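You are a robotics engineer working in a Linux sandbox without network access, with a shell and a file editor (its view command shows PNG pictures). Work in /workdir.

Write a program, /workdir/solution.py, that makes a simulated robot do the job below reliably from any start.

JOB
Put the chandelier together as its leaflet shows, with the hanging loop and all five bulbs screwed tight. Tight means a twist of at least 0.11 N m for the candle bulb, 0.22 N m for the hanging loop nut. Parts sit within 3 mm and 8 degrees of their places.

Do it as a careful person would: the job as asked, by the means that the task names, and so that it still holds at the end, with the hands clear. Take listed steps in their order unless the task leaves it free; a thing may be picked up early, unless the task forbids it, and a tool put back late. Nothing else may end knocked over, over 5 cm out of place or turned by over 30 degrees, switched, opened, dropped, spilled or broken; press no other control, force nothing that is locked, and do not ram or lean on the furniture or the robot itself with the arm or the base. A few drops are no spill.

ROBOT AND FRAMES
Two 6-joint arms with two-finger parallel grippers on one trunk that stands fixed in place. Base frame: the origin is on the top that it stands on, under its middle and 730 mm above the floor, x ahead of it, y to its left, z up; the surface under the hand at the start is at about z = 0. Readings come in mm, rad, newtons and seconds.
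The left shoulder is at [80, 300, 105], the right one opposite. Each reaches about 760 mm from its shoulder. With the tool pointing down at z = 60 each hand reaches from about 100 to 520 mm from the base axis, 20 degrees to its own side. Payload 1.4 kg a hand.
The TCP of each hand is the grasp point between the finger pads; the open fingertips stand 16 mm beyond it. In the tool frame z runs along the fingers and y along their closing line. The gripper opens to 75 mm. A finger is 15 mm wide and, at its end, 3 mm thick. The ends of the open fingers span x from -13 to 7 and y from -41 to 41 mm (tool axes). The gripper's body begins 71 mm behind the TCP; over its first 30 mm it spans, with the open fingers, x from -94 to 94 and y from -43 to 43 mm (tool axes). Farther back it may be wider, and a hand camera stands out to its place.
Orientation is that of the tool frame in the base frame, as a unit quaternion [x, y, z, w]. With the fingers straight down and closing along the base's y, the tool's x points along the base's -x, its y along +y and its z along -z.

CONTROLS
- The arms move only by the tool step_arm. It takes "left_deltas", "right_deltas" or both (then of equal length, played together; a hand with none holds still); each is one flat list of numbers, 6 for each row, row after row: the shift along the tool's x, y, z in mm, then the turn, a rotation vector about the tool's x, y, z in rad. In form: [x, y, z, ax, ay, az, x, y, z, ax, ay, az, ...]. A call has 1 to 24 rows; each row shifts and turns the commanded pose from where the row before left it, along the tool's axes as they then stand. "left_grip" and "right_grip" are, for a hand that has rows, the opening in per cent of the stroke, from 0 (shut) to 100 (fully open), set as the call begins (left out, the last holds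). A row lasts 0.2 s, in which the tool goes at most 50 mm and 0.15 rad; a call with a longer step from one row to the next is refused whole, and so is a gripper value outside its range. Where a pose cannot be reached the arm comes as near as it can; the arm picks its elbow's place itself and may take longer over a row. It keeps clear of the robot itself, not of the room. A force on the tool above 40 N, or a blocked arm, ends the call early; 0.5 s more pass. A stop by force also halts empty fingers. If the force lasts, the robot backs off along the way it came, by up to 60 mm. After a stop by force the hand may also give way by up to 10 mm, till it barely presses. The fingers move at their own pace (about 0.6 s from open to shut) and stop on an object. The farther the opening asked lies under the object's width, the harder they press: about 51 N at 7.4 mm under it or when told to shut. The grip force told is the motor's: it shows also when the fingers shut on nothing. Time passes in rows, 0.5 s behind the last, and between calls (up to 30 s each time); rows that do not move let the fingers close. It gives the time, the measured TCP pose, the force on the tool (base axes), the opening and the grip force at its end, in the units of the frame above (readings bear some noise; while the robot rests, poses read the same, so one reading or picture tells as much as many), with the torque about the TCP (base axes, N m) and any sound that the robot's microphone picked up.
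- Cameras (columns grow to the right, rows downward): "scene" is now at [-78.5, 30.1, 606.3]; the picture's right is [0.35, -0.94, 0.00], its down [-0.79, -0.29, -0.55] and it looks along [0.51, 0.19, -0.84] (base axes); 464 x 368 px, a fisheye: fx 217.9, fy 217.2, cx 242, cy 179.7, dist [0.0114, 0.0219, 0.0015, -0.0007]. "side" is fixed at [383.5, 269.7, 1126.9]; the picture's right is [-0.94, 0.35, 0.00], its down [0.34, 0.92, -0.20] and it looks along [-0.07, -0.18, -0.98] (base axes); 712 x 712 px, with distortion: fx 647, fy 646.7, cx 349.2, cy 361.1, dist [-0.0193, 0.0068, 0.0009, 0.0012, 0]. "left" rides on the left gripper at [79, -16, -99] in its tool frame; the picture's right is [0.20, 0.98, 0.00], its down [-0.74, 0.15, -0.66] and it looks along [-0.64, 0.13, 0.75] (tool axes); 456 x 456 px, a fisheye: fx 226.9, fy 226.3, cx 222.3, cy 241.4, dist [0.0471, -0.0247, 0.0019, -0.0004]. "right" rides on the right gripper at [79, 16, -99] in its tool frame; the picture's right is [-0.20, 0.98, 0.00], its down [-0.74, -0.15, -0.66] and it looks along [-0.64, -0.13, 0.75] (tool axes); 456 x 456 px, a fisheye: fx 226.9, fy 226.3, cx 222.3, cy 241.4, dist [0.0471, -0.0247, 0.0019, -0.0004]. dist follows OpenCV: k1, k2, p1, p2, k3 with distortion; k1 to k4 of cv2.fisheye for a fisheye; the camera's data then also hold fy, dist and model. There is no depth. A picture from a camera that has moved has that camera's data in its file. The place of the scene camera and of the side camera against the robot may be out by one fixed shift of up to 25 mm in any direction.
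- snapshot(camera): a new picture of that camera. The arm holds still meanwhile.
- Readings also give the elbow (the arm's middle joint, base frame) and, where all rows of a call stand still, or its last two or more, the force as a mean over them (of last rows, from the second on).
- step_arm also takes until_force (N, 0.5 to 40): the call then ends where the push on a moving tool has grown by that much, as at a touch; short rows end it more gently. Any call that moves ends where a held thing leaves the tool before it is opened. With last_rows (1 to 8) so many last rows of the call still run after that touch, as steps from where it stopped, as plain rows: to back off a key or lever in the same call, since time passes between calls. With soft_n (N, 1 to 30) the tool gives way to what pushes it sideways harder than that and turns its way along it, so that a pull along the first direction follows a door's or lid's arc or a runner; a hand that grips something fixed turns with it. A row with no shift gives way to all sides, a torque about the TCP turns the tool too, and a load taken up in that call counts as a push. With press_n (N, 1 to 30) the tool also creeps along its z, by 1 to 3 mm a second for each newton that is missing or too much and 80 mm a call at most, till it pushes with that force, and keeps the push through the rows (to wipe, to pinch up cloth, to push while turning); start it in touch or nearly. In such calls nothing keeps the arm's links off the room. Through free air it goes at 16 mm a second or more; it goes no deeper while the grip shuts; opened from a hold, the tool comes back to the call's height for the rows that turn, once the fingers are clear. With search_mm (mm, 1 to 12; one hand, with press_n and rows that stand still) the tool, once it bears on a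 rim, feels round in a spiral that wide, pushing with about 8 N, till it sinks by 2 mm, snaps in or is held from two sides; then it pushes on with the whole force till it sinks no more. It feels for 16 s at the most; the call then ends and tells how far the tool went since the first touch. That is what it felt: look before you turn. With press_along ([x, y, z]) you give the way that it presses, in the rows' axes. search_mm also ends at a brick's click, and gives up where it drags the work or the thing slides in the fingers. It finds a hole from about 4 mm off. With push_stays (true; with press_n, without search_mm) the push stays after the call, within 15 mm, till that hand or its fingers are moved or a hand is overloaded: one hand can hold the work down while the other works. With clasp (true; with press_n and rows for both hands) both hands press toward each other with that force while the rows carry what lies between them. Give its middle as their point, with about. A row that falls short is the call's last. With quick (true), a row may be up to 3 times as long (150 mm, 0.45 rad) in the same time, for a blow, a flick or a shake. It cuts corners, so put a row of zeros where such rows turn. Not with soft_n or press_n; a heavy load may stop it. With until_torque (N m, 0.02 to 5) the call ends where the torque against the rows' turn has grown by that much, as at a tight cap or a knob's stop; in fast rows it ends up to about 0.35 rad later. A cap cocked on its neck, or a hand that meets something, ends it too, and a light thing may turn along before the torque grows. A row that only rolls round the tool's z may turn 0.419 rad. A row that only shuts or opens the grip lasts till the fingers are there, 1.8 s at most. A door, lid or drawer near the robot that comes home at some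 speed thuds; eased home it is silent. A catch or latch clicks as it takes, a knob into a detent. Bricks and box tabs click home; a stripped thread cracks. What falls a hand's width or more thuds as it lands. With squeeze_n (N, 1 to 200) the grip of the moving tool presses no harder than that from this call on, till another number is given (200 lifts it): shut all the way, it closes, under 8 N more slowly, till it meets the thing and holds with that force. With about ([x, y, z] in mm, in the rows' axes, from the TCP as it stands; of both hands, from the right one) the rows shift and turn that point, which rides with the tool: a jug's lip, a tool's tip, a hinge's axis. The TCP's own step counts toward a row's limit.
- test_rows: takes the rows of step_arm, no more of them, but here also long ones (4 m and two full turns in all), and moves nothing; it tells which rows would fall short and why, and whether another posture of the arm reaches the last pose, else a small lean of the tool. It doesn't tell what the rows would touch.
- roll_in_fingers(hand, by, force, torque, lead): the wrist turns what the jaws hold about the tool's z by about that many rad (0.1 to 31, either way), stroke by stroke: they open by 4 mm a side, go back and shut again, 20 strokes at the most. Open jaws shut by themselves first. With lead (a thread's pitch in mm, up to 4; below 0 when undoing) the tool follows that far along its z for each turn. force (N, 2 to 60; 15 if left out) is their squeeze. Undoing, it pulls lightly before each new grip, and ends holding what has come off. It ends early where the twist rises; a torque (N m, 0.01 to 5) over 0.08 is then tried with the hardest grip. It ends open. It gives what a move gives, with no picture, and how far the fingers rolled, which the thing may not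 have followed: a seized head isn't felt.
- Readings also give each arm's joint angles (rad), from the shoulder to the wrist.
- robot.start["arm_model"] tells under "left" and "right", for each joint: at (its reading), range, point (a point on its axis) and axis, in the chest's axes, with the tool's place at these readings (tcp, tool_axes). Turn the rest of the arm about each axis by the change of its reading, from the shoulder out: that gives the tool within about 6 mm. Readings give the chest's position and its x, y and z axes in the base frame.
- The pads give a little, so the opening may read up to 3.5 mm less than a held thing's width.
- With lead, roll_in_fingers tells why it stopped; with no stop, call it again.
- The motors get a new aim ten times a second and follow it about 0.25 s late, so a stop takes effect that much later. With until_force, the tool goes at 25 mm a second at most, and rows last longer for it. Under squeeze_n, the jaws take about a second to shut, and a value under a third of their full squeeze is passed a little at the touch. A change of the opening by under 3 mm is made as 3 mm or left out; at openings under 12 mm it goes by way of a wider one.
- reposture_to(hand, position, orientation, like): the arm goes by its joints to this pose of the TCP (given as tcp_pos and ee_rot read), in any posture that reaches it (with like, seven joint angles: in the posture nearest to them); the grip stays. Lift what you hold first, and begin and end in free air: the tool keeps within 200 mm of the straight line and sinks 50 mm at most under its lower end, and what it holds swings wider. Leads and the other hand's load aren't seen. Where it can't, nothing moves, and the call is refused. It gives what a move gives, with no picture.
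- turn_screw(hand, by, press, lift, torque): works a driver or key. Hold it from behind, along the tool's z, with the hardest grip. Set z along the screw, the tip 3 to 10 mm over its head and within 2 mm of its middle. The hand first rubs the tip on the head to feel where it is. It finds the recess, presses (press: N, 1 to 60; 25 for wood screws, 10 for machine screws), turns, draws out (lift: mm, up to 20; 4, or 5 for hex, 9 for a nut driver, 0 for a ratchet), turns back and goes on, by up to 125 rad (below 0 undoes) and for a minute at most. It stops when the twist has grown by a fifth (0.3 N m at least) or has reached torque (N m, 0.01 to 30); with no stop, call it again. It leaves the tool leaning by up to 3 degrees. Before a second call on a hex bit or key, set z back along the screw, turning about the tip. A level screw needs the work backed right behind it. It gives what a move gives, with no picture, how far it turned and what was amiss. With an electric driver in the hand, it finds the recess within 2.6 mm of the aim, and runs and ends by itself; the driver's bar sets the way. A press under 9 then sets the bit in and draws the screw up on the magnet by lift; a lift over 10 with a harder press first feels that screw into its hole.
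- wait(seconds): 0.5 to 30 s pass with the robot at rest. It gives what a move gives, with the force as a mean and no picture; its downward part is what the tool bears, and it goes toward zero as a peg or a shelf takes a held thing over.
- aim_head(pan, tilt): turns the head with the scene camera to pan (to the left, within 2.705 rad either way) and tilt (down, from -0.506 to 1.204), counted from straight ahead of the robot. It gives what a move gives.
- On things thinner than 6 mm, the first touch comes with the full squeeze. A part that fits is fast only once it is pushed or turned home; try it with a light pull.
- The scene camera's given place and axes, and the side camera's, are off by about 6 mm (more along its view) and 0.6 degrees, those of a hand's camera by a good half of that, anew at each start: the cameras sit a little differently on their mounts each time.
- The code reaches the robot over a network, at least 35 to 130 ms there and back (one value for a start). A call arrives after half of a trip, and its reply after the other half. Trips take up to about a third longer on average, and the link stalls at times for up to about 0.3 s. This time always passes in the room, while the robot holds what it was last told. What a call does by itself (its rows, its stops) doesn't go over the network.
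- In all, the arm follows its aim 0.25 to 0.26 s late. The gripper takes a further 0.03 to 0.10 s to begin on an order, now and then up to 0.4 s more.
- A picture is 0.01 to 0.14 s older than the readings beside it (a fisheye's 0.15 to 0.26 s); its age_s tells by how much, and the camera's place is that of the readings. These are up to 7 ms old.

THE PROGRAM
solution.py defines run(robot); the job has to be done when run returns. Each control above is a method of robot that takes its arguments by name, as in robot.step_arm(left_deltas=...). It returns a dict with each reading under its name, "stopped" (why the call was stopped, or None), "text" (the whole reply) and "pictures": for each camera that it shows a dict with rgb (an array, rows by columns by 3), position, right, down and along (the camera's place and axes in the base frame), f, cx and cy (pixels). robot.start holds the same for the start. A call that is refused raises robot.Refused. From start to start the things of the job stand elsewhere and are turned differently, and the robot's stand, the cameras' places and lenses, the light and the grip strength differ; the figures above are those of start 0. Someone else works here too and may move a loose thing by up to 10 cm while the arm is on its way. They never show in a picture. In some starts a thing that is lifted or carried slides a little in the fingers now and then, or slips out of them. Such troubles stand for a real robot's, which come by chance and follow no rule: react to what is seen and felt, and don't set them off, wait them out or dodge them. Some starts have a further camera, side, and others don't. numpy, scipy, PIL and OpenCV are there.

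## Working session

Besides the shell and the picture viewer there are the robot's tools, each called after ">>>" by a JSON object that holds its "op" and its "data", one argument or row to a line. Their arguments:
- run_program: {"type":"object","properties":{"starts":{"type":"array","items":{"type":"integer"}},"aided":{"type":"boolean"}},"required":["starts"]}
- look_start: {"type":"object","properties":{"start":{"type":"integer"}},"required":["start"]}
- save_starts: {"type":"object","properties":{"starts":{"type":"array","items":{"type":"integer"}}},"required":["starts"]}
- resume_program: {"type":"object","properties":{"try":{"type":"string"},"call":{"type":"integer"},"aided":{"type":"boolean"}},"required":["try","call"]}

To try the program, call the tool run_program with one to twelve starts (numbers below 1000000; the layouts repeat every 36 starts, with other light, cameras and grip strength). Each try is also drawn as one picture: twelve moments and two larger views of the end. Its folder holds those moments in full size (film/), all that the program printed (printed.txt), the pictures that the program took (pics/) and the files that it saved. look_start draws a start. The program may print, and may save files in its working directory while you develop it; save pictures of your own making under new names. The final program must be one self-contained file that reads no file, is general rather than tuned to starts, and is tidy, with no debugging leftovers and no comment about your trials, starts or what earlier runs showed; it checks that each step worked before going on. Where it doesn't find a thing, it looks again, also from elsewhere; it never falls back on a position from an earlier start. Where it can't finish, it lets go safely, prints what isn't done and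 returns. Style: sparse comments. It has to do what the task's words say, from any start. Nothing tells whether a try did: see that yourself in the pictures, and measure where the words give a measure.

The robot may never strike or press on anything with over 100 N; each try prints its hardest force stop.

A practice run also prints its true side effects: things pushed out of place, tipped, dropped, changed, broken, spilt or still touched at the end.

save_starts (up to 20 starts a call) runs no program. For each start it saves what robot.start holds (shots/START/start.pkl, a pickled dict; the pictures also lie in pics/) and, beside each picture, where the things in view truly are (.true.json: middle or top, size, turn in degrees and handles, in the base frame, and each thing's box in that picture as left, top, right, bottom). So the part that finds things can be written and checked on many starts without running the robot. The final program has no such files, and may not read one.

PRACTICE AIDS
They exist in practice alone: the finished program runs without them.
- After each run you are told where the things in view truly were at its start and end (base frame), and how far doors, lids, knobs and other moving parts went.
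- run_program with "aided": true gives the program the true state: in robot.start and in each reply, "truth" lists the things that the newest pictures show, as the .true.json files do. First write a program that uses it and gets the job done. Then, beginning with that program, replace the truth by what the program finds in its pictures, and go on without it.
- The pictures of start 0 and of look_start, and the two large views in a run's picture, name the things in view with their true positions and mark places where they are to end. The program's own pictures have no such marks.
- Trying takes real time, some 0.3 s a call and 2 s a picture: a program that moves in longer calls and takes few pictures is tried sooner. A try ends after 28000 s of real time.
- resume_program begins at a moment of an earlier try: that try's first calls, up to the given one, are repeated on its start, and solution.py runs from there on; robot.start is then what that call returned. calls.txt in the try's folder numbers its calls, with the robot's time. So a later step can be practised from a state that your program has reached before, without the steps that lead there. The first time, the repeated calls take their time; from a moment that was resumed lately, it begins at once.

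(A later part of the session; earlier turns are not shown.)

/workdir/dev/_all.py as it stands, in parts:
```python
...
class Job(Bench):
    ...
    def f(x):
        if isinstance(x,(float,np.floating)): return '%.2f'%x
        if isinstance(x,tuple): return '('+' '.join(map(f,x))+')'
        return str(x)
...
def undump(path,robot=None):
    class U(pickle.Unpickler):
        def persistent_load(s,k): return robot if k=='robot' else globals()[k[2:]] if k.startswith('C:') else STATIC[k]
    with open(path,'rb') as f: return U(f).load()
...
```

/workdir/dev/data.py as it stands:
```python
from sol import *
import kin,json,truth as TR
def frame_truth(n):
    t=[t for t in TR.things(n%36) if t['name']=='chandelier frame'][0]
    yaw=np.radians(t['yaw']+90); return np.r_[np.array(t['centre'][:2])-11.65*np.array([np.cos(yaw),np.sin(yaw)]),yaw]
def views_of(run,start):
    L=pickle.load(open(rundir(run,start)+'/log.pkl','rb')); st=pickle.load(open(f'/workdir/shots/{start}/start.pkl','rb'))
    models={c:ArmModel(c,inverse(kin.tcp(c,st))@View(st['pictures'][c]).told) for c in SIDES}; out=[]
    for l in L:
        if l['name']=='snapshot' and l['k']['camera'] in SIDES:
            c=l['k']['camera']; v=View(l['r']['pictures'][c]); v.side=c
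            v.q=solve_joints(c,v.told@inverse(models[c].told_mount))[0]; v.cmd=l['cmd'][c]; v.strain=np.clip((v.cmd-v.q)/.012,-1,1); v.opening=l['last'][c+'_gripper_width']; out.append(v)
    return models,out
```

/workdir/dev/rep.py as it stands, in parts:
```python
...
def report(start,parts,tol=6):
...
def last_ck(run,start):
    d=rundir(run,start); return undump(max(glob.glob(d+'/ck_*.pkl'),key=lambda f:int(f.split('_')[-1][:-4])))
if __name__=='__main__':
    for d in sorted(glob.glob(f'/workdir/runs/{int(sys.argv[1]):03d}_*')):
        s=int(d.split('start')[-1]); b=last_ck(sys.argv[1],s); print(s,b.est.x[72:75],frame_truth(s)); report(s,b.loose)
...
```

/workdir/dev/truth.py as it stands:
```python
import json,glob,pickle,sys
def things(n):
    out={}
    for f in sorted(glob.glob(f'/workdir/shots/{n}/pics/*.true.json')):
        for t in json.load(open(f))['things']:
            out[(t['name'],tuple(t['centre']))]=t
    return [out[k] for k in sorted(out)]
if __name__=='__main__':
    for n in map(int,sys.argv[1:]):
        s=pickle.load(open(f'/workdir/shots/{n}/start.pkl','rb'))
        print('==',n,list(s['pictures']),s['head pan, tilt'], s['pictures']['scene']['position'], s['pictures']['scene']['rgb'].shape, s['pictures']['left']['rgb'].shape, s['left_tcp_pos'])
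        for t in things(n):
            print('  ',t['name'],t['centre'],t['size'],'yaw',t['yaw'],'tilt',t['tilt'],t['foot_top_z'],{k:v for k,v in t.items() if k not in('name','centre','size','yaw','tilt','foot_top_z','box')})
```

>>> {"op": "run_program", "data": {
  "starts": [2,3,4,5,6,7,8,9,10,11,12,13]
}}

```text
start 2: the program ran to its end; ended at 95 s after 54 calls; force stops 0; side effects: none; picture: runs/019_start2/film.png
truly, at the start (base frame, mm): chandelier frame middle [397.0, 90.0, 115.0], turned -90.0 degrees; brass drip cup middle [485.0, 465.0, 27.0], turned -90.0 degrees; candle sleeve middle [234.0, 545.0, 12.0], turned -9.0 degrees; brass drip cup middle [485.0, 380.0, 27.0], turned -90.0 degrees; candle sleeve middle [266.0, 467.0, 40.0], turned 64.0 degrees; brass drip cup middle [485.0, 295.0, 27.0], turned -90.0 degrees; candle sleeve middle [387.0, 248.0, 40.0], turned 10.0 degrees; brass drip cup middle [400.0, 465.0, 27.0], turned -90.0 degrees; candle sleeve middle [292.0, 550.0, 12.0], turned 1.0 degrees; brass drip cup middle [400.0, 380.0, 27.0], turned -90.0 degrees; candle sleeve middle [318.0, 298.0, 40.0], turned 121.0 degrees; brass column foot middle [147.0, -231.0, 8.0], turned -128.0 degrees; wooden column vase middle [256.0, -101.0, 37.0], turned 176.0 degrees; green column ball middle [590.0, -307.0, 18.0], turned -140.0 degrees; brass column neck middle [413.0, -354.0, 8.0], turned 156.0 degrees; candle bulb middle [397.0, -89.0, 29.0], turned 88.0 degrees
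truly, at the end (base frame, mm): chandelier frame middle [397.0, 90.0, 115.0], turned -90.0 degrees; brass drip cup middle [485.0, 465.0, 27.0], turned -90.0 degrees; candle sleeve middle [234.0, 545.0, 12.0], turned -9.0 degrees; brass drip cup middle [485.0, 380.0, 27.0], turned -90.0 degrees; candle sleeve middle [266.0, 467.0, 40.0], turned 64.0 degrees; brass drip cup middle [485.0, 295.0, 27.0], turned -90.0 degrees; candle sleeve middle [387.0, 248.0, 40.0], turned 10.0 degrees; brass drip cup middle [400.0, 465.0, 27.0], turned -90.0 degrees; candle sleeve middle [292.0, 550.0, 12.0], turned 1.0 degrees; brass drip cup middle [400.0, 380.0, 27.0], turned -90.0 degrees; candle sleeve middle [318.0, 298.0, 40.0], turned 121.0 degrees; brass column foot middle [147.0, -231.0, 8.0], turned -128.0 degrees; wooden column vase middle [256.0, -101.0, 37.0], turned 176.0 degrees; green column ball middle [590.0, -307.0, 18.0], turned -140.0 degrees; brass column neck middle [413.0, -354.0, 8.0], turned 156.0 degrees; candle bulb middle [397.0, -89.0, 29.0], turned 88.0 degrees
[54 95s] checkpoint survey cpu 21

start 3: the program ran to its end; ended at 94 s after 54 calls; force stops 0; side effects: none; picture: runs/019_start3/film.png
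truly, at the start (base frame, mm): chandelier frame middle [394.0, 93.0, 115.0], turned -91.0 degrees; brass drip cup middle [486.0, 467.0, 27.0], turned -91.0 degrees; candle sleeve middle [411.0, 562.0, 12.0], turned 179.0 degrees; brass drip cup middle [485.0, 382.0, 27.0], turned -91.0 degrees; candle sleeve middle [294.0, 252.0, 40.0], turned 1.0 degrees; brass drip cup middle [484.0, 297.0, 27.0], turned -91.0 degrees; candle sleeve middle [298.0, 316.0, 40.0], turned -177.0 degrees; brass drip cup middle [401.0, 468.0, 27.0], turned -91.0 degrees; candle sleeve middle [199.0, 105.0, 40.0], turned -76.0 degrees; brass drip cup middle [400.0, 383.0, 27.0], turned -91.0 degrees; candle sleeve middle [384.0, 291.0, 40.0], turned 81.0 degrees; brass column foot middle [271.0, -336.0, 17.0], turned -82.0 degrees; wooden column vase middle [343.0, -252.0, 37.0], turned 30.0 degrees; green column ball middle [383.0, -77.0, 29.0], turned -98.0 degrees; brass column neck middle [165.0, -159.0, 8.0], turned 116.0 degrees; candle bulb middle [567.0, -206.0, 16.0], turned 57.0 degrees
truly, at the end (base frame, mm): chandelier frame middle [394.0, 93.0, 115.0], turned -91.0 degrees; brass drip cup middle [486.0, 467.0, 27.0], turned -91.0 degrees; candle sleeve middle [411.0, 562.0, 12.0], turned 179.0 degrees; brass drip cup middle [485.0, 382.0, 27.0], turned -91.0 degrees; candle sleeve middle [294.0, 252.0, 40.0], turned 1.0 degrees; brass drip cup middle [484.0, 297.0, 27.0], turned -91.0 degrees; candle sleeve middle [298.0, 316.0, 40.0], turned -177.0 degrees; brass drip cup middle [401.0, 468.0, 27.0], turned -91.0 degrees; candle sleeve middle [199.0, 105.0, 40.0], turned -76.0 degrees; brass drip cup middle [400.0, 383.0, 27.0], turned -91.0 degrees; candle sleeve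 middle [384.0, 291.0, 40.0], turned 81.0 degrees; brass column foot middle [271.0, -336.0, 17.0], turned -82.0 degrees; wooden column vase middle [343.0, -252.0, 37.0], turned 30.0 degrees; green column ball middle [383.0, -77.0, 29.0], turned -98.0 degrees; brass column neck middle [165.0, -159.0, 8.0], turned 116.0 degrees; candle bulb middle [567.0, -206.0, 16.0], turned 57.0 degrees
[54 94s] checkpoint survey cpu 20

start 4: the program ran to its end; ended at 98 s after 54 calls; force stops 0; side effects: none; picture: runs/019_start4/film.png
truly, at the start (base frame, mm): chandelier frame middle [373.0, 67.0, 115.0], turned 89.0 degrees; brass drip cup middle [487.0, 479.0, 27.0], turned -88.0 degrees; candle sleeve middle [580.0, 357.0, 12.0], turned -85.0 degrees; brass drip cup middle [489.0, 394.0, 27.0], turned -88.0 degrees; candle sleeve middle [387.0, 286.0, 40.0], turned 95.0 degrees; brass drip cup middle [492.0, 309.0, 27.0], turned -88.0 degrees; candle sleeve middle [284.0, 509.0, 40.0], turned -81.0 degrees; brass drip cup middle [402.0, 476.0, 27.0], turned -88.0 degrees; candle sleeve middle [209.0, 341.0, 40.0], turned -149.0 degrees; brass drip cup middle [404.0, 392.0, 27.0], turned -88.0 degrees; candle sleeve middle [230.0, 504.0, 40.0], turned 26.0 degrees; brass column foot middle [343.0, -115.0, 20.0], turned -88.0 degrees; wooden column vase middle [224.0, -250.0, 37.0], turned -178.0 degrees; green column ball middle [345.0, -361.0, 18.0], turned 33.0 degrees; brass column neck middle [470.0, -279.0, 20.0], turned -128.0 degrees; candle bulb middle [150.0, -146.0, 17.0], turned 12.0 degrees
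truly, at the end (base frame, mm): chandelier frame middle [373.0, 67.0, 115.0], turned 89.0 degrees; brass drip cup middle [487.0, 479.0, 27.0], turned -88.0 degrees; candle sleeve middle [580.0, 357.0, 12.0], turned -85.0 degrees; brass drip cup middle [489.0, 394.0, 27.0], turned -88.0 degrees; candle sleeve middle [387.0, 286.0, 40.0], turned 95.0 degrees; brass drip cup middle [492.0, 309.0, 27.0], turned -88.0 degrees; candle sleeve middle [284.0, 509.0, 40.0], turned -81.0 degrees; brass drip cup middle [402.0, 476.0, 27.0], turned -88.0 degrees; candle sleeve middle [209.0, 341.0, 40.0], turned -149.0 degrees; brass drip cup middle [404.0, 392.0, 27.0], turned -88.0 degrees; candle sleeve middle [230.0, 504.0, 40.0], turned 26.0 degrees; brass column foot middle [343.0, -115.0, 20.0], turned -88.0 degrees; wooden column vase middle [224.0, -250.0, 37.0], turned -178.0 degrees; green column ball middle [345.0, -361.0, 18.0], turned 33.0 degrees; brass column neck middle [470.0, -279.0, 20.0], turned -128.0 degrees; candle bulb middle [150.0, -146.0, 17.0], turned 12.0 degrees
[54 98s] checkpoint survey cpu 20

start 5: the program ran to its end; ended at 96 s after 54 calls; force stops 0; side effects: none; picture: runs/019_start5/film.png
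truly, at the start (base frame, mm): chandelier frame middle [397.0, 105.0, 115.0], turned -91.0 degrees; brass drip cup middle [494.0, 478.0, 27.0], turned -91.0 degrees; candle sleeve middle [235.0, 299.0, 40.0], turned -44.0 degrees; brass drip cup middle [492.0, 393.0, 27.0], turned -91.0 degrees; candle sleeve middle [208.0, 432.0, 40.0], turned -94.0 degrees; brass drip cup middle [490.0, 308.0, 27.0], turned -91.0 degrees; candle sleeve middle [216.0, 176.0, 40.0], turned -36.0 degrees; brass drip cup middle [409.0, 480.0, 27.0], turned -91.0 degrees; candle sleeve middle [272.0, 492.0, 40.0], turned -106.0 degrees; brass drip cup middle [407.0, 395.0, 27.0], turned -91.0 degrees; candle sleeve middle [185.0, 248.0, 28.0], turned 169.0 degrees; brass column foot middle [193.0, -217.0, 20.0], turned 155.0 degrees; wooden column vase middle [294.0, -215.0, 37.0], turned 168.0 degrees; green column ball middle [554.0, -191.0, 17.0], turned -63.0 degrees; brass column neck middle [279.0, -123.0, 20.0], turned -72.0 degrees; candle bulb middle [430.0, -351.0, 16.0], turned -43.0 degrees
truly, at the end (base frame, mm): chandelier frame middle [397.0, 105.0, 115.0], turned -91.0 degrees; brass drip cup middle [494.0, 478.0, 27.0], turned -91.0 degrees; candle sleeve middle [235.0, 299.0, 40.0], turned -44.0 degrees; brass drip cup middle [492.0, 393.0, 27.0], turned -91.0 degrees; candle sleeve middle [208.0, 432.0, 40.0], turned -94.0 degrees; brass drip cup middle [490.0, 308.0, 27.0], turned -91.0 degrees; candle sleeve middle [216.0, 176.0, 40.0], turned -36.0 degrees; brass drip cup middle [409.0, 480.0, 27.0], turned -91.0 degrees; candle sleeve middle [272.0, 492.0, 40.0], turned -106.0 degrees; brass drip cup middle [407.0, 395.0, 27.0], turned -91.0 degrees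; candle sleeve middle [185.0, 248.0, 28.0], turned 169.0 degrees; brass column foot middle [193.0, -217.0, 20.0], turned 155.0 degrees; wooden column vase middle [294.0, -215.0, 37.0], turned 168.0 degrees; green column ball middle [554.0, -191.0, 17.0], turned -63.0 degrees; brass column neck middle [279.0, -123.0, 20.0], turned -72.0 degrees; candle bulb middle [430.0, -351.0, 16.0], turned -43.0 degrees
[54 96s] checkpoint survey cpu 21

start 6: the program ran to its end; ended at 94 s after 54 calls; force stops 0; side effects: none; picture: runs/019_start6/film.png
truly, at the start (base frame, mm): chandelier frame middle [437.0, -14.0, 115.0], turned -91.0 degrees; brass drip cup middle [531.0, 360.0, 27.0], turned -91.0 degrees; candle sleeve middle [227.0, 406.0, 28.0], turned 30.0 degrees; brass drip cup middle [529.0, 275.0, 27.0], turned -91.0 degrees; candle sleeve middle [319.0, 232.0, 40.0], turned -84.0 degrees; brass drip cup middle [528.0, 190.0, 27.0], turned -91.0 degrees; candle sleeve middle [258.0, 203.0, 40.0], turned 11.0 degrees; brass drip cup middle [446.0, 361.0, 27.0], turned -91.0 degrees; candle sleeve middle [245.0, 43.0, 40.0], turned 99.0 degrees; brass drip cup middle [445.0, 276.0, 27.0], turned -91.0 degrees; candle sleeve middle [229.0, 453.0, 12.0], turned 176.0 degrees; brass column foot middle [340.0, -196.0, 20.0], turned 30.0 degrees; wooden column vase middle [152.0, -167.0, 25.0], turned 120.0 degrees; green column ball middle [408.0, -535.0, 18.0], turned 33.0 degrees; brass column neck middle [221.0, -341.0, 15.0], turned 133.0 degrees; candle bulb middle [420.0, -470.0, 17.0], turned -158.0 degrees
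truly, at the end (base frame, mm): chandelier frame middle [437.0, -14.0, 115.0], turned -91.0 degrees; brass drip cup middle [531.0, 360.0, 27.0], turned -91.0 degrees; candle sleeve middle [227.0, 406.0, 28.0], turned 30.0 degrees; brass drip cup middle [529.0, 275.0, 27.0], turned -91.0 degrees; candle sleeve middle [319.0, 232.0, 40.0], turned -84.0 degrees; brass drip cup middle [528.0, 190.0, 27.0], turned -91.0 degrees; candle sleeve middle [258.0, 203.0, 40.0], turned 11.0 degrees; brass drip cup middle [446.0, 361.0, 27.0], turned -91.0 degrees; candle sleeve middle [245.0, 43.0, 40.0], turned 99.0 degrees; brass drip cup middle [445.0, 276.0, 27.0], turned -91.0 degrees; candle sleeve middle [229.0, 453.0, 12.0], turned 176.0 degrees; brass column foot middle [340.0, -196.0, 20.0], turned 30.0 degrees; wooden column vase middle [152.0, -167.0, 25.0], turned 120.0 degrees; green column ball middle [408.0, -535.0, 18.0], turned 33.0 degrees; brass column neck middle [221.0, -341.0, 15.0], turned 133.0 degrees; candle bulb middle [420.0, -470.0, 17.0], turned -158.0 degrees
[54 94s] checkpoint survey cpu 20

start 7: the program ran to its end; ended at 96 s after 54 calls; force stops 0; side effects: none; picture: runs/019_start7/film.png
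truly, at the start (base frame, mm): chandelier frame middle [397.0, 90.0, 115.0], turned -90.0 degrees; brass drip cup middle [485.0, 465.0, 27.0], turned -90.0 degrees; candle sleeve middle [318.0, 284.0, 40.0], turned -97.0 degrees; brass drip cup middle [485.0, 380.0, 27.0], turned -90.0 degrees; candle sleeve middle [420.0, 248.0, 40.0], turned -18.0 degrees; brass drip cup middle [485.0, 295.0, 27.0], turned -90.0 degrees; candle sleeve middle [430.0, 309.0, 40.0], turned -95.0 degrees; brass drip cup middle [400.0, 465.0, 27.0], turned -90.0 degrees; candle sleeve middle [229.0, 207.0, 40.0], turned 67.0 degrees; brass drip cup middle [400.0, 380.0, 27.0], turned -90.0 degrees; candle sleeve middle [225.0, 274.0, 40.0], turned 168.0 degrees; brass column foot middle [383.0, -90.0, 20.0], turned -150.0 degrees; wooden column vase middle [154.0, -66.0, 25.0], turned 117.0 degrees; green column ball middle [344.0, -362.0, 17.0], turned 4.0 degrees; brass column neck middle [183.0, -236.0, 14.0], turned 3.0 degrees; candle bulb middle [565.0, -209.0, 17.0], turned -41.0 degrees
truly, at the end (base frame, mm): chandelier frame middle [397.0, 90.0, 115.0], turned -90.0 degrees; brass drip cup middle [485.0, 465.0, 27.0], turned -90.0 degrees; candle sleeve middle [318.0, 284.0, 40.0], turned -97.0 degrees; brass drip cup middle [485.0, 380.0, 27.0], turned -90.0 degrees; candle sleeve middle [420.0, 248.0, 40.0], turned -18.0 degrees; brass drip cup middle [485.0, 295.0, 27.0], turned -90.0 degrees; candle sleeve middle [430.0, 309.0, 40.0], turned -95.0 degrees; brass drip cup middle [400.0, 465.0, 27.0], turned -90.0 degrees; candle sleeve middle [229.0, 207.0, 40.0], turned 67.0 degrees; brass drip cup middle [400.0, 380.0, 27.0], turned -90.0 degrees; candle sleeve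 middle [225.0, 274.0, 40.0], turned 168.0 degrees; brass column foot middle [383.0, -90.0, 20.0], turned -150.0 degrees; wooden column vase middle [154.0, -66.0, 25.0], turned 117.0 degrees; green column ball middle [344.0, -362.0, 17.0], turned 4.0 degrees; brass column neck middle [183.0, -236.0, 14.0], turned 3.0 degrees; candle bulb middle [565.0, -209.0, 17.0], turned -41.0 degrees
[54 96s] checkpoint survey cpu 20

start 8: the program ran to its end; ended at 94 s after 54 calls; force stops 0; side effects: none; picture: runs/019_start8/film.png
truly, at the start (base frame, mm): chandelier frame middle [421.0, -114.0, 115.0], turned -92.0 degrees; brass drip cup middle [502.0, 262.0, 27.0], turned -92.0 degrees; candle sleeve middle [304.0, 278.0, 40.0], turned 148.0 degrees; brass drip cup middle [499.0, 177.0, 27.0], turned -92.0 degrees; candle sleeve middle [329.0, 47.0, 40.0], turned -180.0 degrees; brass drip cup middle [496.0, 92.0, 27.0], turned -92.0 degrees; candle sleeve middle [261.0, -146.0, 40.0], turned 97.0 degrees; brass drip cup middle [417.0, 265.0, 27.0], turned -92.0 degrees; candle sleeve middle [165.0, 141.0, 12.0], turned 91.0 degrees; brass drip cup middle [414.0, 180.0, 27.0], turned -92.0 degrees; candle sleeve middle [397.0, 106.0, 40.0], turned -161.0 degrees; brass column foot middle [213.0, -267.0, 20.0], turned -143.0 degrees; wooden column vase middle [132.0, -494.0, 18.0], turned -52.0 degrees; green column ball middle [377.0, -353.0, 29.0], turned 171.0 degrees; brass column neck middle [315.0, -365.0, 20.0], turned -21.0 degrees; candle bulb middle [273.0, -453.0, 29.0], turned -58.0 degrees
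truly, at the end (base frame, mm): chandelier frame middle [421.0, -114.0, 115.0], turned -92.0 degrees; brass drip cup middle [502.0, 262.0, 27.0], turned -92.0 degrees; candle sleeve middle [304.0, 278.0, 40.0], turned 148.0 degrees; brass drip cup middle [499.0, 177.0, 27.0], turned -92.0 degrees; candle sleeve middle [329.0, 47.0, 40.0], turned -180.0 degrees; brass drip cup middle [496.0, 92.0, 27.0], turned -92.0 degrees; candle sleeve middle [261.0, -146.0, 40.0], turned 97.0 degrees; brass drip cup middle [417.0, 265.0, 27.0], turned -92.0 degrees; candle sleeve middle [165.0, 141.0, 12.0], turned 91.0 degrees; brass drip cup middle [414.0, 180.0, 27.0], turned -92.0 degrees; candle sleeve middle [397.0, 106.0, 40.0], turned -161.0 degrees; brass column foot middle [213.0, -267.0, 20.0], turned -143.0 degrees; wooden column vase middle [132.0, -494.0, 18.0], turned -52.0 degrees; green column ball middle [377.0, -353.0, 29.0], turned 171.0 degrees; brass column neck middle [315.0, -365.0, 20.0], turned -21.0 degrees; candle bulb middle [273.0, -453.0, 29.0], turned -58.0 degrees
[54 94s] checkpoint survey cpu 20

start 9: the program ran to its end; ended at 98 s after 54 calls; force stops 0; side effects: none; picture: runs/019_start9/film.png
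truly, at the start (base frame, mm): chandelier frame middle [397.0, 90.0, 115.0], turned -90.0 degrees; brass drip cup middle [485.0, 465.0, 27.0], turned -90.0 degrees; candle sleeve middle [548.0, 417.0, 28.0], turned 31.0 degrees; brass drip cup middle [485.0, 380.0, 27.0], turned -90.0 degrees; candle sleeve middle [171.0, 531.0, 12.0], turned 49.0 degrees; brass drip cup middle [485.0, 295.0, 27.0], turned -90.0 degrees; candle sleeve middle [298.0, 267.0, 40.0], turned -167.0 degrees; brass drip cup middle [400.0, 465.0, 27.0], turned -90.0 degrees; candle sleeve middle [235.0, 167.0, 40.0], turned -83.0 degrees; brass drip cup middle [400.0, 380.0, 27.0], turned -90.0 degrees; candle sleeve middle [232.0, 405.0, 40.0], turned -100.0 degrees; brass column foot middle [211.0, -70.0, 20.0], turned 0.0 degrees; wooden column vase middle [413.0, -111.0, 37.0], turned -91.0 degrees; green column ball middle [496.0, -358.0, 17.0], turned -119.0 degrees; brass column neck middle [307.0, -343.0, 14.0], turned 158.0 degrees; candle bulb middle [618.0, -78.0, 16.0], turned -168.0 degrees
truly, at the end (base frame, mm): chandelier frame middle [397.0, 90.0, 115.0], turned -90.0 degrees; brass drip cup middle [485.0, 465.0, 27.0], turned -90.0 degrees; candle sleeve middle [548.0, 417.0, 28.0], turned 31.0 degrees; brass drip cup middle [485.0, 380.0, 27.0], turned -90.0 degrees; candle sleeve middle [171.0, 531.0, 12.0], turned 49.0 degrees; brass drip cup middle [485.0, 295.0, 27.0], turned -90.0 degrees; candle sleeve middle [298.0, 267.0, 40.0], turned -167.0 degrees; brass drip cup middle [400.0, 465.0, 27.0], turned -90.0 degrees; candle sleeve middle [235.0, 167.0, 40.0], turned -83.0 degrees; brass drip cup middle [400.0, 380.0, 27.0], turned -90.0 degrees; candle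 sleeve middle [232.0, 405.0, 40.0], turned -100.0 degrees; brass column foot middle [211.0, -70.0, 20.0], turned 0.0 degrees; wooden column vase middle [413.0, -111.0, 37.0], turned -91.0 degrees; green column ball middle [496.0, -358.0, 17.0], turned -119.0 degrees; brass column neck middle [307.0, -343.0, 14.0], turned 158.0 degrees; candle bulb middle [618.0, -78.0, 16.0], turned -168.0 degrees
[54 98s] checkpoint survey cpu 21

start 10: the program ran to its end; ended at 93 s after 54 calls; force stops 0; side effects: none; picture: runs/019_start10/film.png
truly, at the start (base frame, mm): chandelier frame middle [389.0, 39.0, 115.0], turned -89.0 degrees; brass drip cup middle [471.0, 415.0, 27.0], turned -89.0 degrees; candle sleeve middle [318.0, 471.0, 28.0], turned 27.0 degrees; brass drip cup middle [473.0, 330.0, 27.0], turned -89.0 degrees; candle sleeve middle [219.0, 40.0, 40.0], turned 67.0 degrees; brass drip cup middle [474.0, 245.0, 27.0], turned -89.0 degrees; candle sleeve middle [564.0, 390.0, 12.0], turned 90.0 degrees; brass drip cup middle [386.0, 414.0, 27.0], turned -89.0 degrees; candle sleeve middle [275.0, 332.0, 40.0], turned 179.0 degrees; brass drip cup middle [388.0, 329.0, 27.0], turned -89.0 degrees; candle sleeve middle [280.0, 277.0, 40.0], turned 65.0 degrees; brass column foot middle [225.0, -383.0, 20.0], turned 162.0 degrees; wooden column vase middle [239.0, -148.0, 37.0], turned -14.0 degrees; green column ball middle [170.0, -283.0, 17.0], turned 154.0 degrees; brass column neck middle [395.0, -362.0, 20.0], turned 45.0 degrees; candle bulb middle [378.0, -153.0, 29.0], turned -65.0 degrees
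truly, at the end (base frame, mm): chandelier frame middle [389.0, 39.0, 115.0], turned -89.0 degrees; brass drip cup middle [471.0, 415.0, 27.0], turned -89.0 degrees; candle sleeve middle [318.0, 471.0, 28.0], turned 27.0 degrees; brass drip cup middle [473.0, 330.0, 27.0], turned -89.0 degrees; candle sleeve middle [219.0, 40.0, 40.0], turned 67.0 degrees; brass drip cup middle [474.0, 245.0, 27.0], turned -89.0 degrees; candle sleeve middle [564.0, 390.0, 12.0], turned 90.0 degrees; brass drip cup middle [386.0, 414.0, 27.0], turned -89.0 degrees; candle sleeve middle [275.0, 332.0, 40.0], turned 179.0 degrees; brass drip cup middle [388.0, 329.0, 27.0], turned -89.0 degrees; candle sleeve middle [280.0, 277.0, 40.0], turned 65.0 degrees; brass column foot middle [225.0, -383.0, 20.0], turned 162.0 degrees; wooden column vase middle [239.0, -148.0, 37.0], turned -14.0 degrees; green column ball middle [170.0, -283.0, 17.0], turned 154.0 degrees; brass column neck middle [395.0, -362.0, 20.0], turned 45.0 degrees; candle bulb middle [378.0, -153.0, 29.0], turned -65.0 degrees
[54 93s] checkpoint survey cpu 20

start 11: the program ran to its end; ended at 95 s after 54 calls; force stops 0; side effects: none; picture: runs/019_start11/film.png
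truly, at the start (base frame, mm): chandelier frame middle [317.0, -10.0, 115.0], turned 165.0 degrees; brass drip cup middle [485.0, 365.0, 27.0], turned -90.0 degrees; candle sleeve middle [426.0, 213.0, 40.0], turned 26.0 degrees; brass drip cup middle [485.0, 280.0, 27.0], turned -90.0 degrees; candle sleeve middle [279.0, 192.0, 40.0], turned 21.0 degrees; brass drip cup middle [485.0, 195.0, 27.0], turned -90.0 degrees; candle sleeve middle [155.0, 303.0, 12.0], turned -100.0 degrees; brass drip cup middle [400.0, 365.0, 27.0], turned -90.0 degrees; candle sleeve middle [159.0, 172.0, 12.0], turned 85.0 degrees; brass drip cup middle [400.0, 280.0, 27.0], turned -90.0 degrees; candle sleeve middle [198.0, 253.0, 40.0], turned 150.0 degrees; brass column foot middle [331.0, -335.0, 20.0], turned -151.0 degrees; wooden column vase middle [238.0, -418.0, 37.0], turned 14.0 degrees; green column ball middle [464.0, -461.0, 18.0], turned 7.0 degrees; brass column neck middle [428.0, -233.0, 20.0], turned -99.0 degrees; candle bulb middle [203.0, -198.0, 29.0], turned -180.0 degrees
truly, at the end (base frame, mm): chandelier frame middle [317.0, -10.0, 115.0], turned 165.0 degrees; brass drip cup middle [485.0, 365.0, 27.0], turned -90.0 degrees; candle sleeve middle [426.0, 213.0, 40.0], turned 26.0 degrees; brass drip cup middle [485.0, 280.0, 27.0], turned -90.0 degrees; candle sleeve middle [279.0, 192.0, 40.0], turned 21.0 degrees; brass drip cup middle [485.0, 195.0, 27.0], turned -90.0 degrees; candle sleeve middle [155.0, 303.0, 12.0], turned -100.0 degrees; brass drip cup middle [400.0, 365.0, 27.0], turned -90.0 degrees; candle sleeve middle [159.0, 172.0, 12.0], turned 85.0 degrees; brass drip cup middle [400.0, 280.0, 27.0], turned -90.0 degrees; candle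 sleeve middle [198.0, 253.0, 40.0], turned 150.0 degrees; brass column foot middle [331.0, -335.0, 20.0], turned -151.0 degrees; wooden column vase middle [238.0, -418.0, 37.0], turned 14.0 degrees; green column ball middle [464.0, -461.0, 18.0], turned 7.0 degrees; brass column neck middle [428.0, -233.0, 20.0], turned -99.0 degrees; candle bulb middle [203.0, -198.0, 29.0], turned -180.0 degrees
[54 95s] checkpoint survey cpu 20

start 12: the program ran to its end; ended at 94 s after 54 calls; force stops 0; side effects: none; picture: runs/019_start12/film.png
truly, at the start (base frame, mm): chandelier frame middle [397.0, 90.0, 115.0], turned -90.0 degrees; brass drip cup middle [485.0, 465.0, 27.0], turned -90.0 degrees; candle sleeve middle [155.0, 426.0, 12.0], turned -98.0 degrees; brass drip cup middle [485.0, 380.0, 27.0], turned -90.0 degrees; candle sleeve middle [330.0, 281.0, 40.0], turned 129.0 degrees; brass drip cup middle [485.0, 295.0, 27.0], turned -90.0 degrees; candle sleeve middle [279.0, 262.0, 40.0], turned 38.0 degrees; brass drip cup middle [400.0, 465.0, 27.0], turned -90.0 degrees; candle sleeve middle [206.0, 471.0, 40.0], turned -72.0 degrees; brass drip cup middle [400.0, 380.0, 27.0], turned -90.0 degrees; candle sleeve middle [143.0, 349.0, 12.0], turned -79.0 degrees; brass column foot middle [178.0, -110.0, 15.0], turned -100.0 degrees; wooden column vase middle [517.0, -375.0, 25.0], turned -112.0 degrees; green column ball middle [486.0, -81.0, 29.0], turned -96.0 degrees; brass column neck middle [415.0, -306.0, 20.0], turned -71.0 degrees; candle bulb middle [252.0, -96.0, 29.0], turned -6.0 degrees
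truly, at the end (base frame, mm): chandelier frame middle [397.0, 90.0, 115.0], turned -90.0 degrees; brass drip cup middle [485.0, 465.0, 27.0], turned -90.0 degrees; candle sleeve middle [155.0, 426.0, 12.0], turned -98.0 degrees; brass drip cup middle [485.0, 380.0, 27.0], turned -90.0 degrees; candle sleeve middle [330.0, 281.0, 40.0], turned 129.0 degrees; brass drip cup middle [485.0, 295.0, 27.0], turned -90.0 degrees; candle sleeve middle [279.0, 262.0, 40.0], turned 38.0 degrees; brass drip cup middle [400.0, 465.0, 27.0], turned -90.0 degrees; candle sleeve middle [206.0, 471.0, 40.0], turned -72.0 degrees; brass drip cup middle [400.0, 380.0, 27.0], turned -90.0 degrees; candle sleeve middle [143.0, 349.0, 12.0], turned -79.0 degrees; brass column foot middle [178.0, -110.0, 15.0], turned -100.0 degrees; wooden column vase middle [517.0, -375.0, 25.0], turned -112.0 degrees; green column ball middle [486.0, -81.0, 29.0], turned -96.0 degrees; brass column neck middle [415.0, -306.0, 20.0], turned -71.0 degrees; candle bulb middle [252.0, -96.0, 29.0], turned -6.0 degrees
[54 94s] checkpoint survey cpu 20

start 13: the program ran to its end; ended at 94 s after 54 calls; force stops 0; side effects: none; picture: runs/019_start13/film.png
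truly, at the start (base frame, mm): chandelier frame middle [406.0, -89.0, 115.0], turned -89.0 degrees; brass drip cup middle [487.0, 287.0, 27.0], turned -89.0 degrees; candle sleeve middle [428.0, 83.0, 40.0], turned -82.0 degrees; brass drip cup middle [489.0, 202.0, 27.0], turned -89.0 degrees; candle sleeve middle [223.0, 84.0, 40.0], turned -14.0 degrees; brass drip cup middle [490.0, 117.0, 27.0], turned -89.0 degrees; candle sleeve middle [221.0, 39.0, 40.0], turned 105.0 degrees; brass drip cup middle [402.0, 286.0, 27.0], turned -89.0 degrees; candle sleeve middle [157.0, 168.0, 12.0], turned -89.0 degrees; brass drip cup middle [404.0, 201.0, 27.0], turned -89.0 degrees; candle sleeve middle [351.0, 95.0, 40.0], turned 79.0 degrees; brass column foot middle [238.0, -510.0, 20.0], turned -172.0 degrees; wooden column vase middle [457.0, -458.0, 37.0], turned -4.0 degrees; green column ball middle [482.0, -358.0, 29.0], turned -87.0 degrees; brass column neck middle [440.0, -566.0, 8.0], turned -102.0 degrees; candle bulb middle [262.0, -291.0, 29.0], turned 172.0 degrees
truly, at the end (base frame, mm): chandelier frame middle [406.0, -89.0, 115.0], turned -89.0 degrees; brass drip cup middle [487.0, 287.0, 27.0], turned -89.0 degrees; candle sleeve middle [428.0, 83.0, 40.0], turned -82.0 degrees; brass drip cup middle [489.0, 202.0, 27.0], turned -89.0 degrees; candle sleeve middle [223.0, 84.0, 40.0], turned -14.0 degrees; brass drip cup middle [490.0, 117.0, 27.0], turned -89.0 degrees; candle sleeve middle [221.0, 39.0, 40.0], turned 105.0 degrees; brass drip cup middle [402.0, 286.0, 27.0], turned -89.0 degrees; candle sleeve middle [157.0, 168.0, 12.0], turned -89.0 degrees; brass drip cup middle [404.0, 201.0, 27.0], turned -89.0 degrees; candle sleeve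 middle [351.0, 95.0, 40.0], turned 79.0 degrees; brass column foot middle [238.0, -510.0, 20.0], turned -172.0 degrees; wooden column vase middle [457.0, -458.0, 37.0], turned -4.0 degrees; green column ball middle [482.0, -358.0, 29.0], turned -87.0 degrees; brass column neck middle [440.0, -566.0, 8.0], turned -102.0 degrees; candle bulb middle [262.0, -291.0, 29.0], turned 172.0 degrees
[54 94s] checkpoint survey cpu 21
```

```bash
cd /workdir; for s in 2 7 13; do ls -l --time-style=full-iso -tr runs/019_start$s | awk '{print substr($7,1,8),$9}' | sed -n '4,5p;$p' | paste -s; done; for s in 2 3 4 5 6 7 8 9 10 11 12 13; do stat -c %y runs/019_start$s/ck_54.pkl | cut -c12-19; done | paste -s; cd dev; cat > t43.py <<'E'
from rep import *
for d in sorted(glob.glob(f'/workdir/runs/{int(sys.argv[1]):03d}_*'),key=lambda d:int(d.split('start')[-1])):
    s=int(d.split('start')[-1]); b=undump(min(glob.glob(d+'/ck_*.pkl'),key=lambda f:int(f.split('_')[-1][:-4]))); print(s,b.est.x[72:75],np.round(frame_truth(s%36),2)); report(s,b.loose,7)
E
python3 t43.py 19
```

```text
00:21:18 solution.py	00:22:56 pics	00:23:40 film
00:21:54 solution.py	00:23:36 pics	00:24:20 film
00:21:15 solution.py	00:22:54 pics	00:23:37 film
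00:23:33	00:24:02	00:24:13	00:24:39	00:24:35	00:24:13	00:24:09	00:23:44	00:23:41	00:24:42	00:24:42	00:23:29
2 [388.8   89.36  -0.01] [385.35  90.     0.  ]
   off ball [ 4.4 -1.4 -0.3] [590.0, -307.0, 18.0] 86 90
  counts {}
3 [371.94  88.86   1.23] [382.35  93.2   -0.02]
   off foot [-13.9  -4.2  -1.6] [271.0, -336.0, 17.0] 20 20
   off neck [-13.1  -1.9  -0.8] [165.0, -159.0, 8.0] 2 0
   off cup [-6.3 -4.4  0. ] [400.0, 383.0, 27.0] 0 0
   off cup [-5.4 -4.4  0. ] [401.0, 468.0, 27.0] 0 0
   off cup [-7.1 -5.3  0. ] [484.0, 297.0, 27.0] 0 0
   off cup [-6.3 -5.3  0. ] [485.0, 382.0, 27.0] 0 0
   off cup [-5.5 -5.3  0. ] [486.0, 467.0, 27.0] 0 0
   off bulb [-12.4  -5.9   0.1] [567.0, -206.0, 16.0] 77 78
   off sleeve [-10.3  -1.5   1.3] [199.0, 105.0, 40.0] 0 0
   off sleeve [-8.6 -2.9  0.4] [294.0, 252.0, 40.0] 0 0
   off sleeve [-7.3 -3.1  0.7] [298.0, 316.0, 40.0] 0 0
   off sleeve [-7.6 -4.   0.8] [384.0, 291.0, 40.0] 0 0
   off ball [-11.1  -4.3  -0.2] [383.0, -77.0, 29.0] 1 0
   off vase [-13.1  -4.8  -0.2] [343.0, -252.0, 37.0] 1 0
  counts {}
4 [387.32  68.53   0.63] [384.65  66.8    3.12]
   off ball [7.  0.5 0.7] [345.0, -361.0, 18.0] 100 72
  counts {}
5 [377.17 111.82   1.26] [385.35 105.2   -0.02]
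   off cup [-14.6   7.    0. ] [407.0, 395.0, 27.0] 0 0
   off cup [-16.7   7.    0. ] [409.0, 480.0, 27.0] 0 0
   off cup [-12.5   9.1   0. ] [490.0, 308.0, 27.0] 0 0
   off cup [-14.6   9.1   0. ] [492.0, 393.0, 27.0] 0 0
   off cup [-16.7   9.1   0. ] [494.0, 478.0, 27.0] 0 0
   off bulb [3.8 7.7 0.6] [430.0, -351.0, 16.0] 98 97
   off sleeve [-12.3   1.3   0.6] [185.0, 248.0, 28.0] 0 0
   off sleeve [-16.7   2.5   1.7] [208.0, 432.0, 40.0] 0 0
   off sleeve [-10.3   2.4   0.9] [216.0, 176.0, 40.0] 0 0
   off sleeve [-13.2   2.7   0.3] [235.0, 299.0, 40.0] 0 0
   off sleeve [-18.6   3.3   2. ] [272.0, 492.0, 40.0] 0 0
   off ball [ 0.2 11.3 -0.5] [554.0, -191.0, 17.0] 1 0
  counts {}
6 [423.03 -16.8   -0.03] [425.35 -13.8   -0.02]
   off neck [-3.5 -1.4 -2.1] [221.0, -341.0, 15.0] 9 31
   off bulb [-6.5 -3.4  0.7] [420.0, -470.0, 17.0] 91 91
   off ball [-6.8 -3.2 -0.4] [408.0, -535.0, 18.0] 9 90
  counts {}
7 [374.74  98.2    0.02] [385.35  90.     0.  ]
   off foot [-6.8  8.3  0.2] [383.0, -90.0, 20.0] 1 0
   off neck [-4.4  3.9  0.2] [183.0, -236.0, 14.0] 9 27
   off cup [-14.4   8.4   0. ] [400.0, 380.0, 27.0] 0 0
   off cup [-15.8   8.4   0. ] [400.0, 465.0, 27.0] 0 0
   off cup [-13.    9.8   0. ] [485.0, 295.0, 27.0] 0 0
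   off cup [-14.4   9.8   0. ] [485.0, 380.0, 27.0] 0 0
   off cup [-15.8   9.8   0. ] [485.0, 465.0, 27.0] 0 0
   off bulb [-4.1 11.4 -0.6] [565.0, -209.0, 17.0] 94 95
   off sleeve [-13.3   5.2   0.3] [225.0, 274.0, 40.0] 0 0
   off sleeve [-12.2   5.2   0.3] [229.0, 207.0, 40.0] 0 0
   off sleeve [-13.3   6.8   0.6] [318.0, 284.0, 40.0] 0 0
   off sleeve [-12.7   8.6   1. ] [420.0, 248.0, 40.0] 0 0
   off sleeve [-13.6   8.4   0.9] [430.0, 309.0, 40.0] 0 0
   off ball [-2.2  6.9  0.8] [344.0, -362.0, 17.0] 1 0
   off vase [-8.1  3.6  0. ] [154.0, -66.0, 25.0] 2 0
  counts {}
8 [ 395.68 -111.98    1.23] [ 409.36 -113.59   -0.03]
   off foot [-11.8  -0.4  -0.4] [213.0, -267.0, 20.0] 2 0
   off neck [-12.    0.3  -0.8] [315.0, -365.0, 20.0] 2 0
   off cup [-14.1   1.3   0. ] [414.0, 180.0, 27.0] 0 0
   off cup [-14.9   1.3   0. ] [417.0, 265.0, 27.0] 0 0
   off cup [-13.3   2.2   0. ] [496.0, 92.0, 27.0] 0 0
   off cup [-14.1   2.1   0. ] [499.0, 177.0, 27.0] 0 0
   off cup [-14.9   2.1   0. ] [502.0, 262.0, 27.0] 0 0
   off bulb [-11.8   0.2  -1. ] [273.0, -453.0, 29.0] 83 83
   off sleeve [-15.2   0.6   0.1] [165.0, 141.0, 12.0] 89 90
   off sleeve [-13.1   0.7   0.3] [261.0, -146.0, 40.0] 0 0
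   off sleeve [-15.5   1.9   1. ] [304.0, 278.0, 40.0] 0 0
   off sleeve [-14.6   1.4   1.4] [329.0, 47.0, 40.0] 0 0
   off sleeve [-14.8   1.8   2.2] [397.0, 106.0, 40.0] 0 0
   off ball [-12.    0.8   0.6] [377.0, -353.0, 29.0] 0 0
   off vase [-13.2  -1.4  -1.6] [132.0, -494.0, 18.0] 109 109
  counts {}
9 [384.99  99.41   0.02] [385.35  90.     0.  ]
   off neck [10.8  6.9  0.2] [307.0, -343.0, 14.0] 28 28
   off cup [-6.8  9.7  0. ] [400.0, 380.0, 27.0] 0 0
   off cup [-8.9  9.7  0. ] [400.0, 465.0, 27.0] 0 0
   off cup [-4.7 11.9  0. ] [485.0, 295.0, 27.0] 0 0
   off cup [-6.8 11.9  0. ] [485.0, 380.0, 27.0] 0 0
   off cup [-9.  11.9  0. ] [485.0, 465.0, 27.0] 0 0
   off bulb [ 3.3 14.1  1.6] [618.0, -78.0, 16.0] 79 78
   off sleeve [-11.4   3.9  -0.1] [171.0, 531.0, 12.0] 89 90
   off sleeve [-8.5  5.1  1.1] [232.0, 405.0, 40.0] 0 0
   off sleeve [-4.5  7.   0.3] [298.0, 267.0, 40.0] 0 0
   off sleeve [-254.5 -143.    12.3] [548.0, 417.0, 28.0] 0 0
   off ball [12.1 11.8  0.8] [496.0, -358.0, 17.0] 1 0
   off vase [5.4 9.9 0.6] [413.0, -111.0, 37.0] 0 0
  counts {'sleeve': 4}
10 [375.73  41.05   0.03] [377.35  38.8    0.02]
   off sleeve [-6.7  1.6  1.9] [318.0, 471.0, 28.0] 1 0
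  counts {'loop': 0}
11 [319.78   6.65   0.69] [320.02   1.25   4.45]
   off foot [ 6.4  5.9 -0.4] [331.0, -335.0, 20.0] 1 0
   off neck [ 4.4  7.9 -0.4] [428.0, -233.0, 20.0] 2 0
   off cup [-4.3  7.3  0. ] [400.0, 280.0, 27.0] 0 0
   off cup [-5.7  7.3  0. ] [400.0, 365.0, 27.0] 0 0
   off cup [-2.9  8.7  0. ] [485.0, 195.0, 27.0] 0 0
   off cup [-4.3  8.7  0. ] [485.0, 280.0, 27.0] 0 0
   off cup [-5.7  8.7  0. ] [485.0, 365.0, 27.0] 0 0
   off sleeve [-3.2  7.5  0.3] [426.0, 213.0, 40.0] 0 0
   off ball [7.8 8.4 0.8] [464.0, -461.0, 18.0] 91 90
   off vase [6.4 4.6 1.2] [238.0, -418.0, 37.0] 1 0
  counts {}
12 [392.34  91.77   1.26] [385.35  90.     0.  ]
   off foot [8.7 0.3 0.4] [178.0, -110.0, 15.0] 16 17
   off neck [11.9  1.7 -0.8] [415.0, -306.0, 20.0] 2 0
   off bulb [8.2 0.4 0.2] [252.0, -96.0, 29.0] 83 83
   off ball [9.  2.5 1.3] [486.0, -81.0, 29.0] 2 0
   off vase [12.3  2.1 -0.2] [517.0, -375.0, 25.0] 2 0
  counts {}
13 [383.24 -92.45   0.01] [394.35 -89.2    0.02]
   off foot [-13.1  -3.1  -1.9] [238.0, -510.0, 20.0] 0 0
   off neck [-13.7  -4.3  -1. ] [440.0, -566.0, 8.0] 1 0
   off cup [-7.8 -2.9  0. ] [402.0, 286.0, 27.0] 0 0
   off cup [-8.7 -2.9  0. ] [404.0, 201.0, 27.0] 0 0
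   off cup [-7.8 -2.8  0. ] [487.0, 287.0, 27.0] 0 0
   off cup [-8.7 -2.8  0. ] [489.0, 202.0, 27.0] 0 0
   off cup [-8.6 -2.8  0. ] [490.0, 117.0, 27.0] 0 0
   off bulb [-11.6  -1.9  -0.9] [262.0, -291.0, 29.0] 83 83
   off sleeve [-9.5 -1.  -0.2] [157.0, 168.0, 12.0] 90 90
   off sleeve [-10.3  -1.8   1.3] [221.0, 39.0, 40.0] 0 0
   off sleeve [-10.5  -1.    1.8] [223.0, 84.0, 40.0] 0 0
   off sleeve [-9.9 -2.5  2.1] [351.0, 95.0, 40.0] 0 0
   off sleeve [-10.8  -1.6   3.4] [428.0, 83.0, 40.0] 1 0
   off ball [-12.4  -3.1   0.7] [482.0, -358.0, 29.0] 2 0
   off vase [-12.9  -3.8  -0.2] [457.0, -458.0, 37.0] 0 0
  counts {}
```

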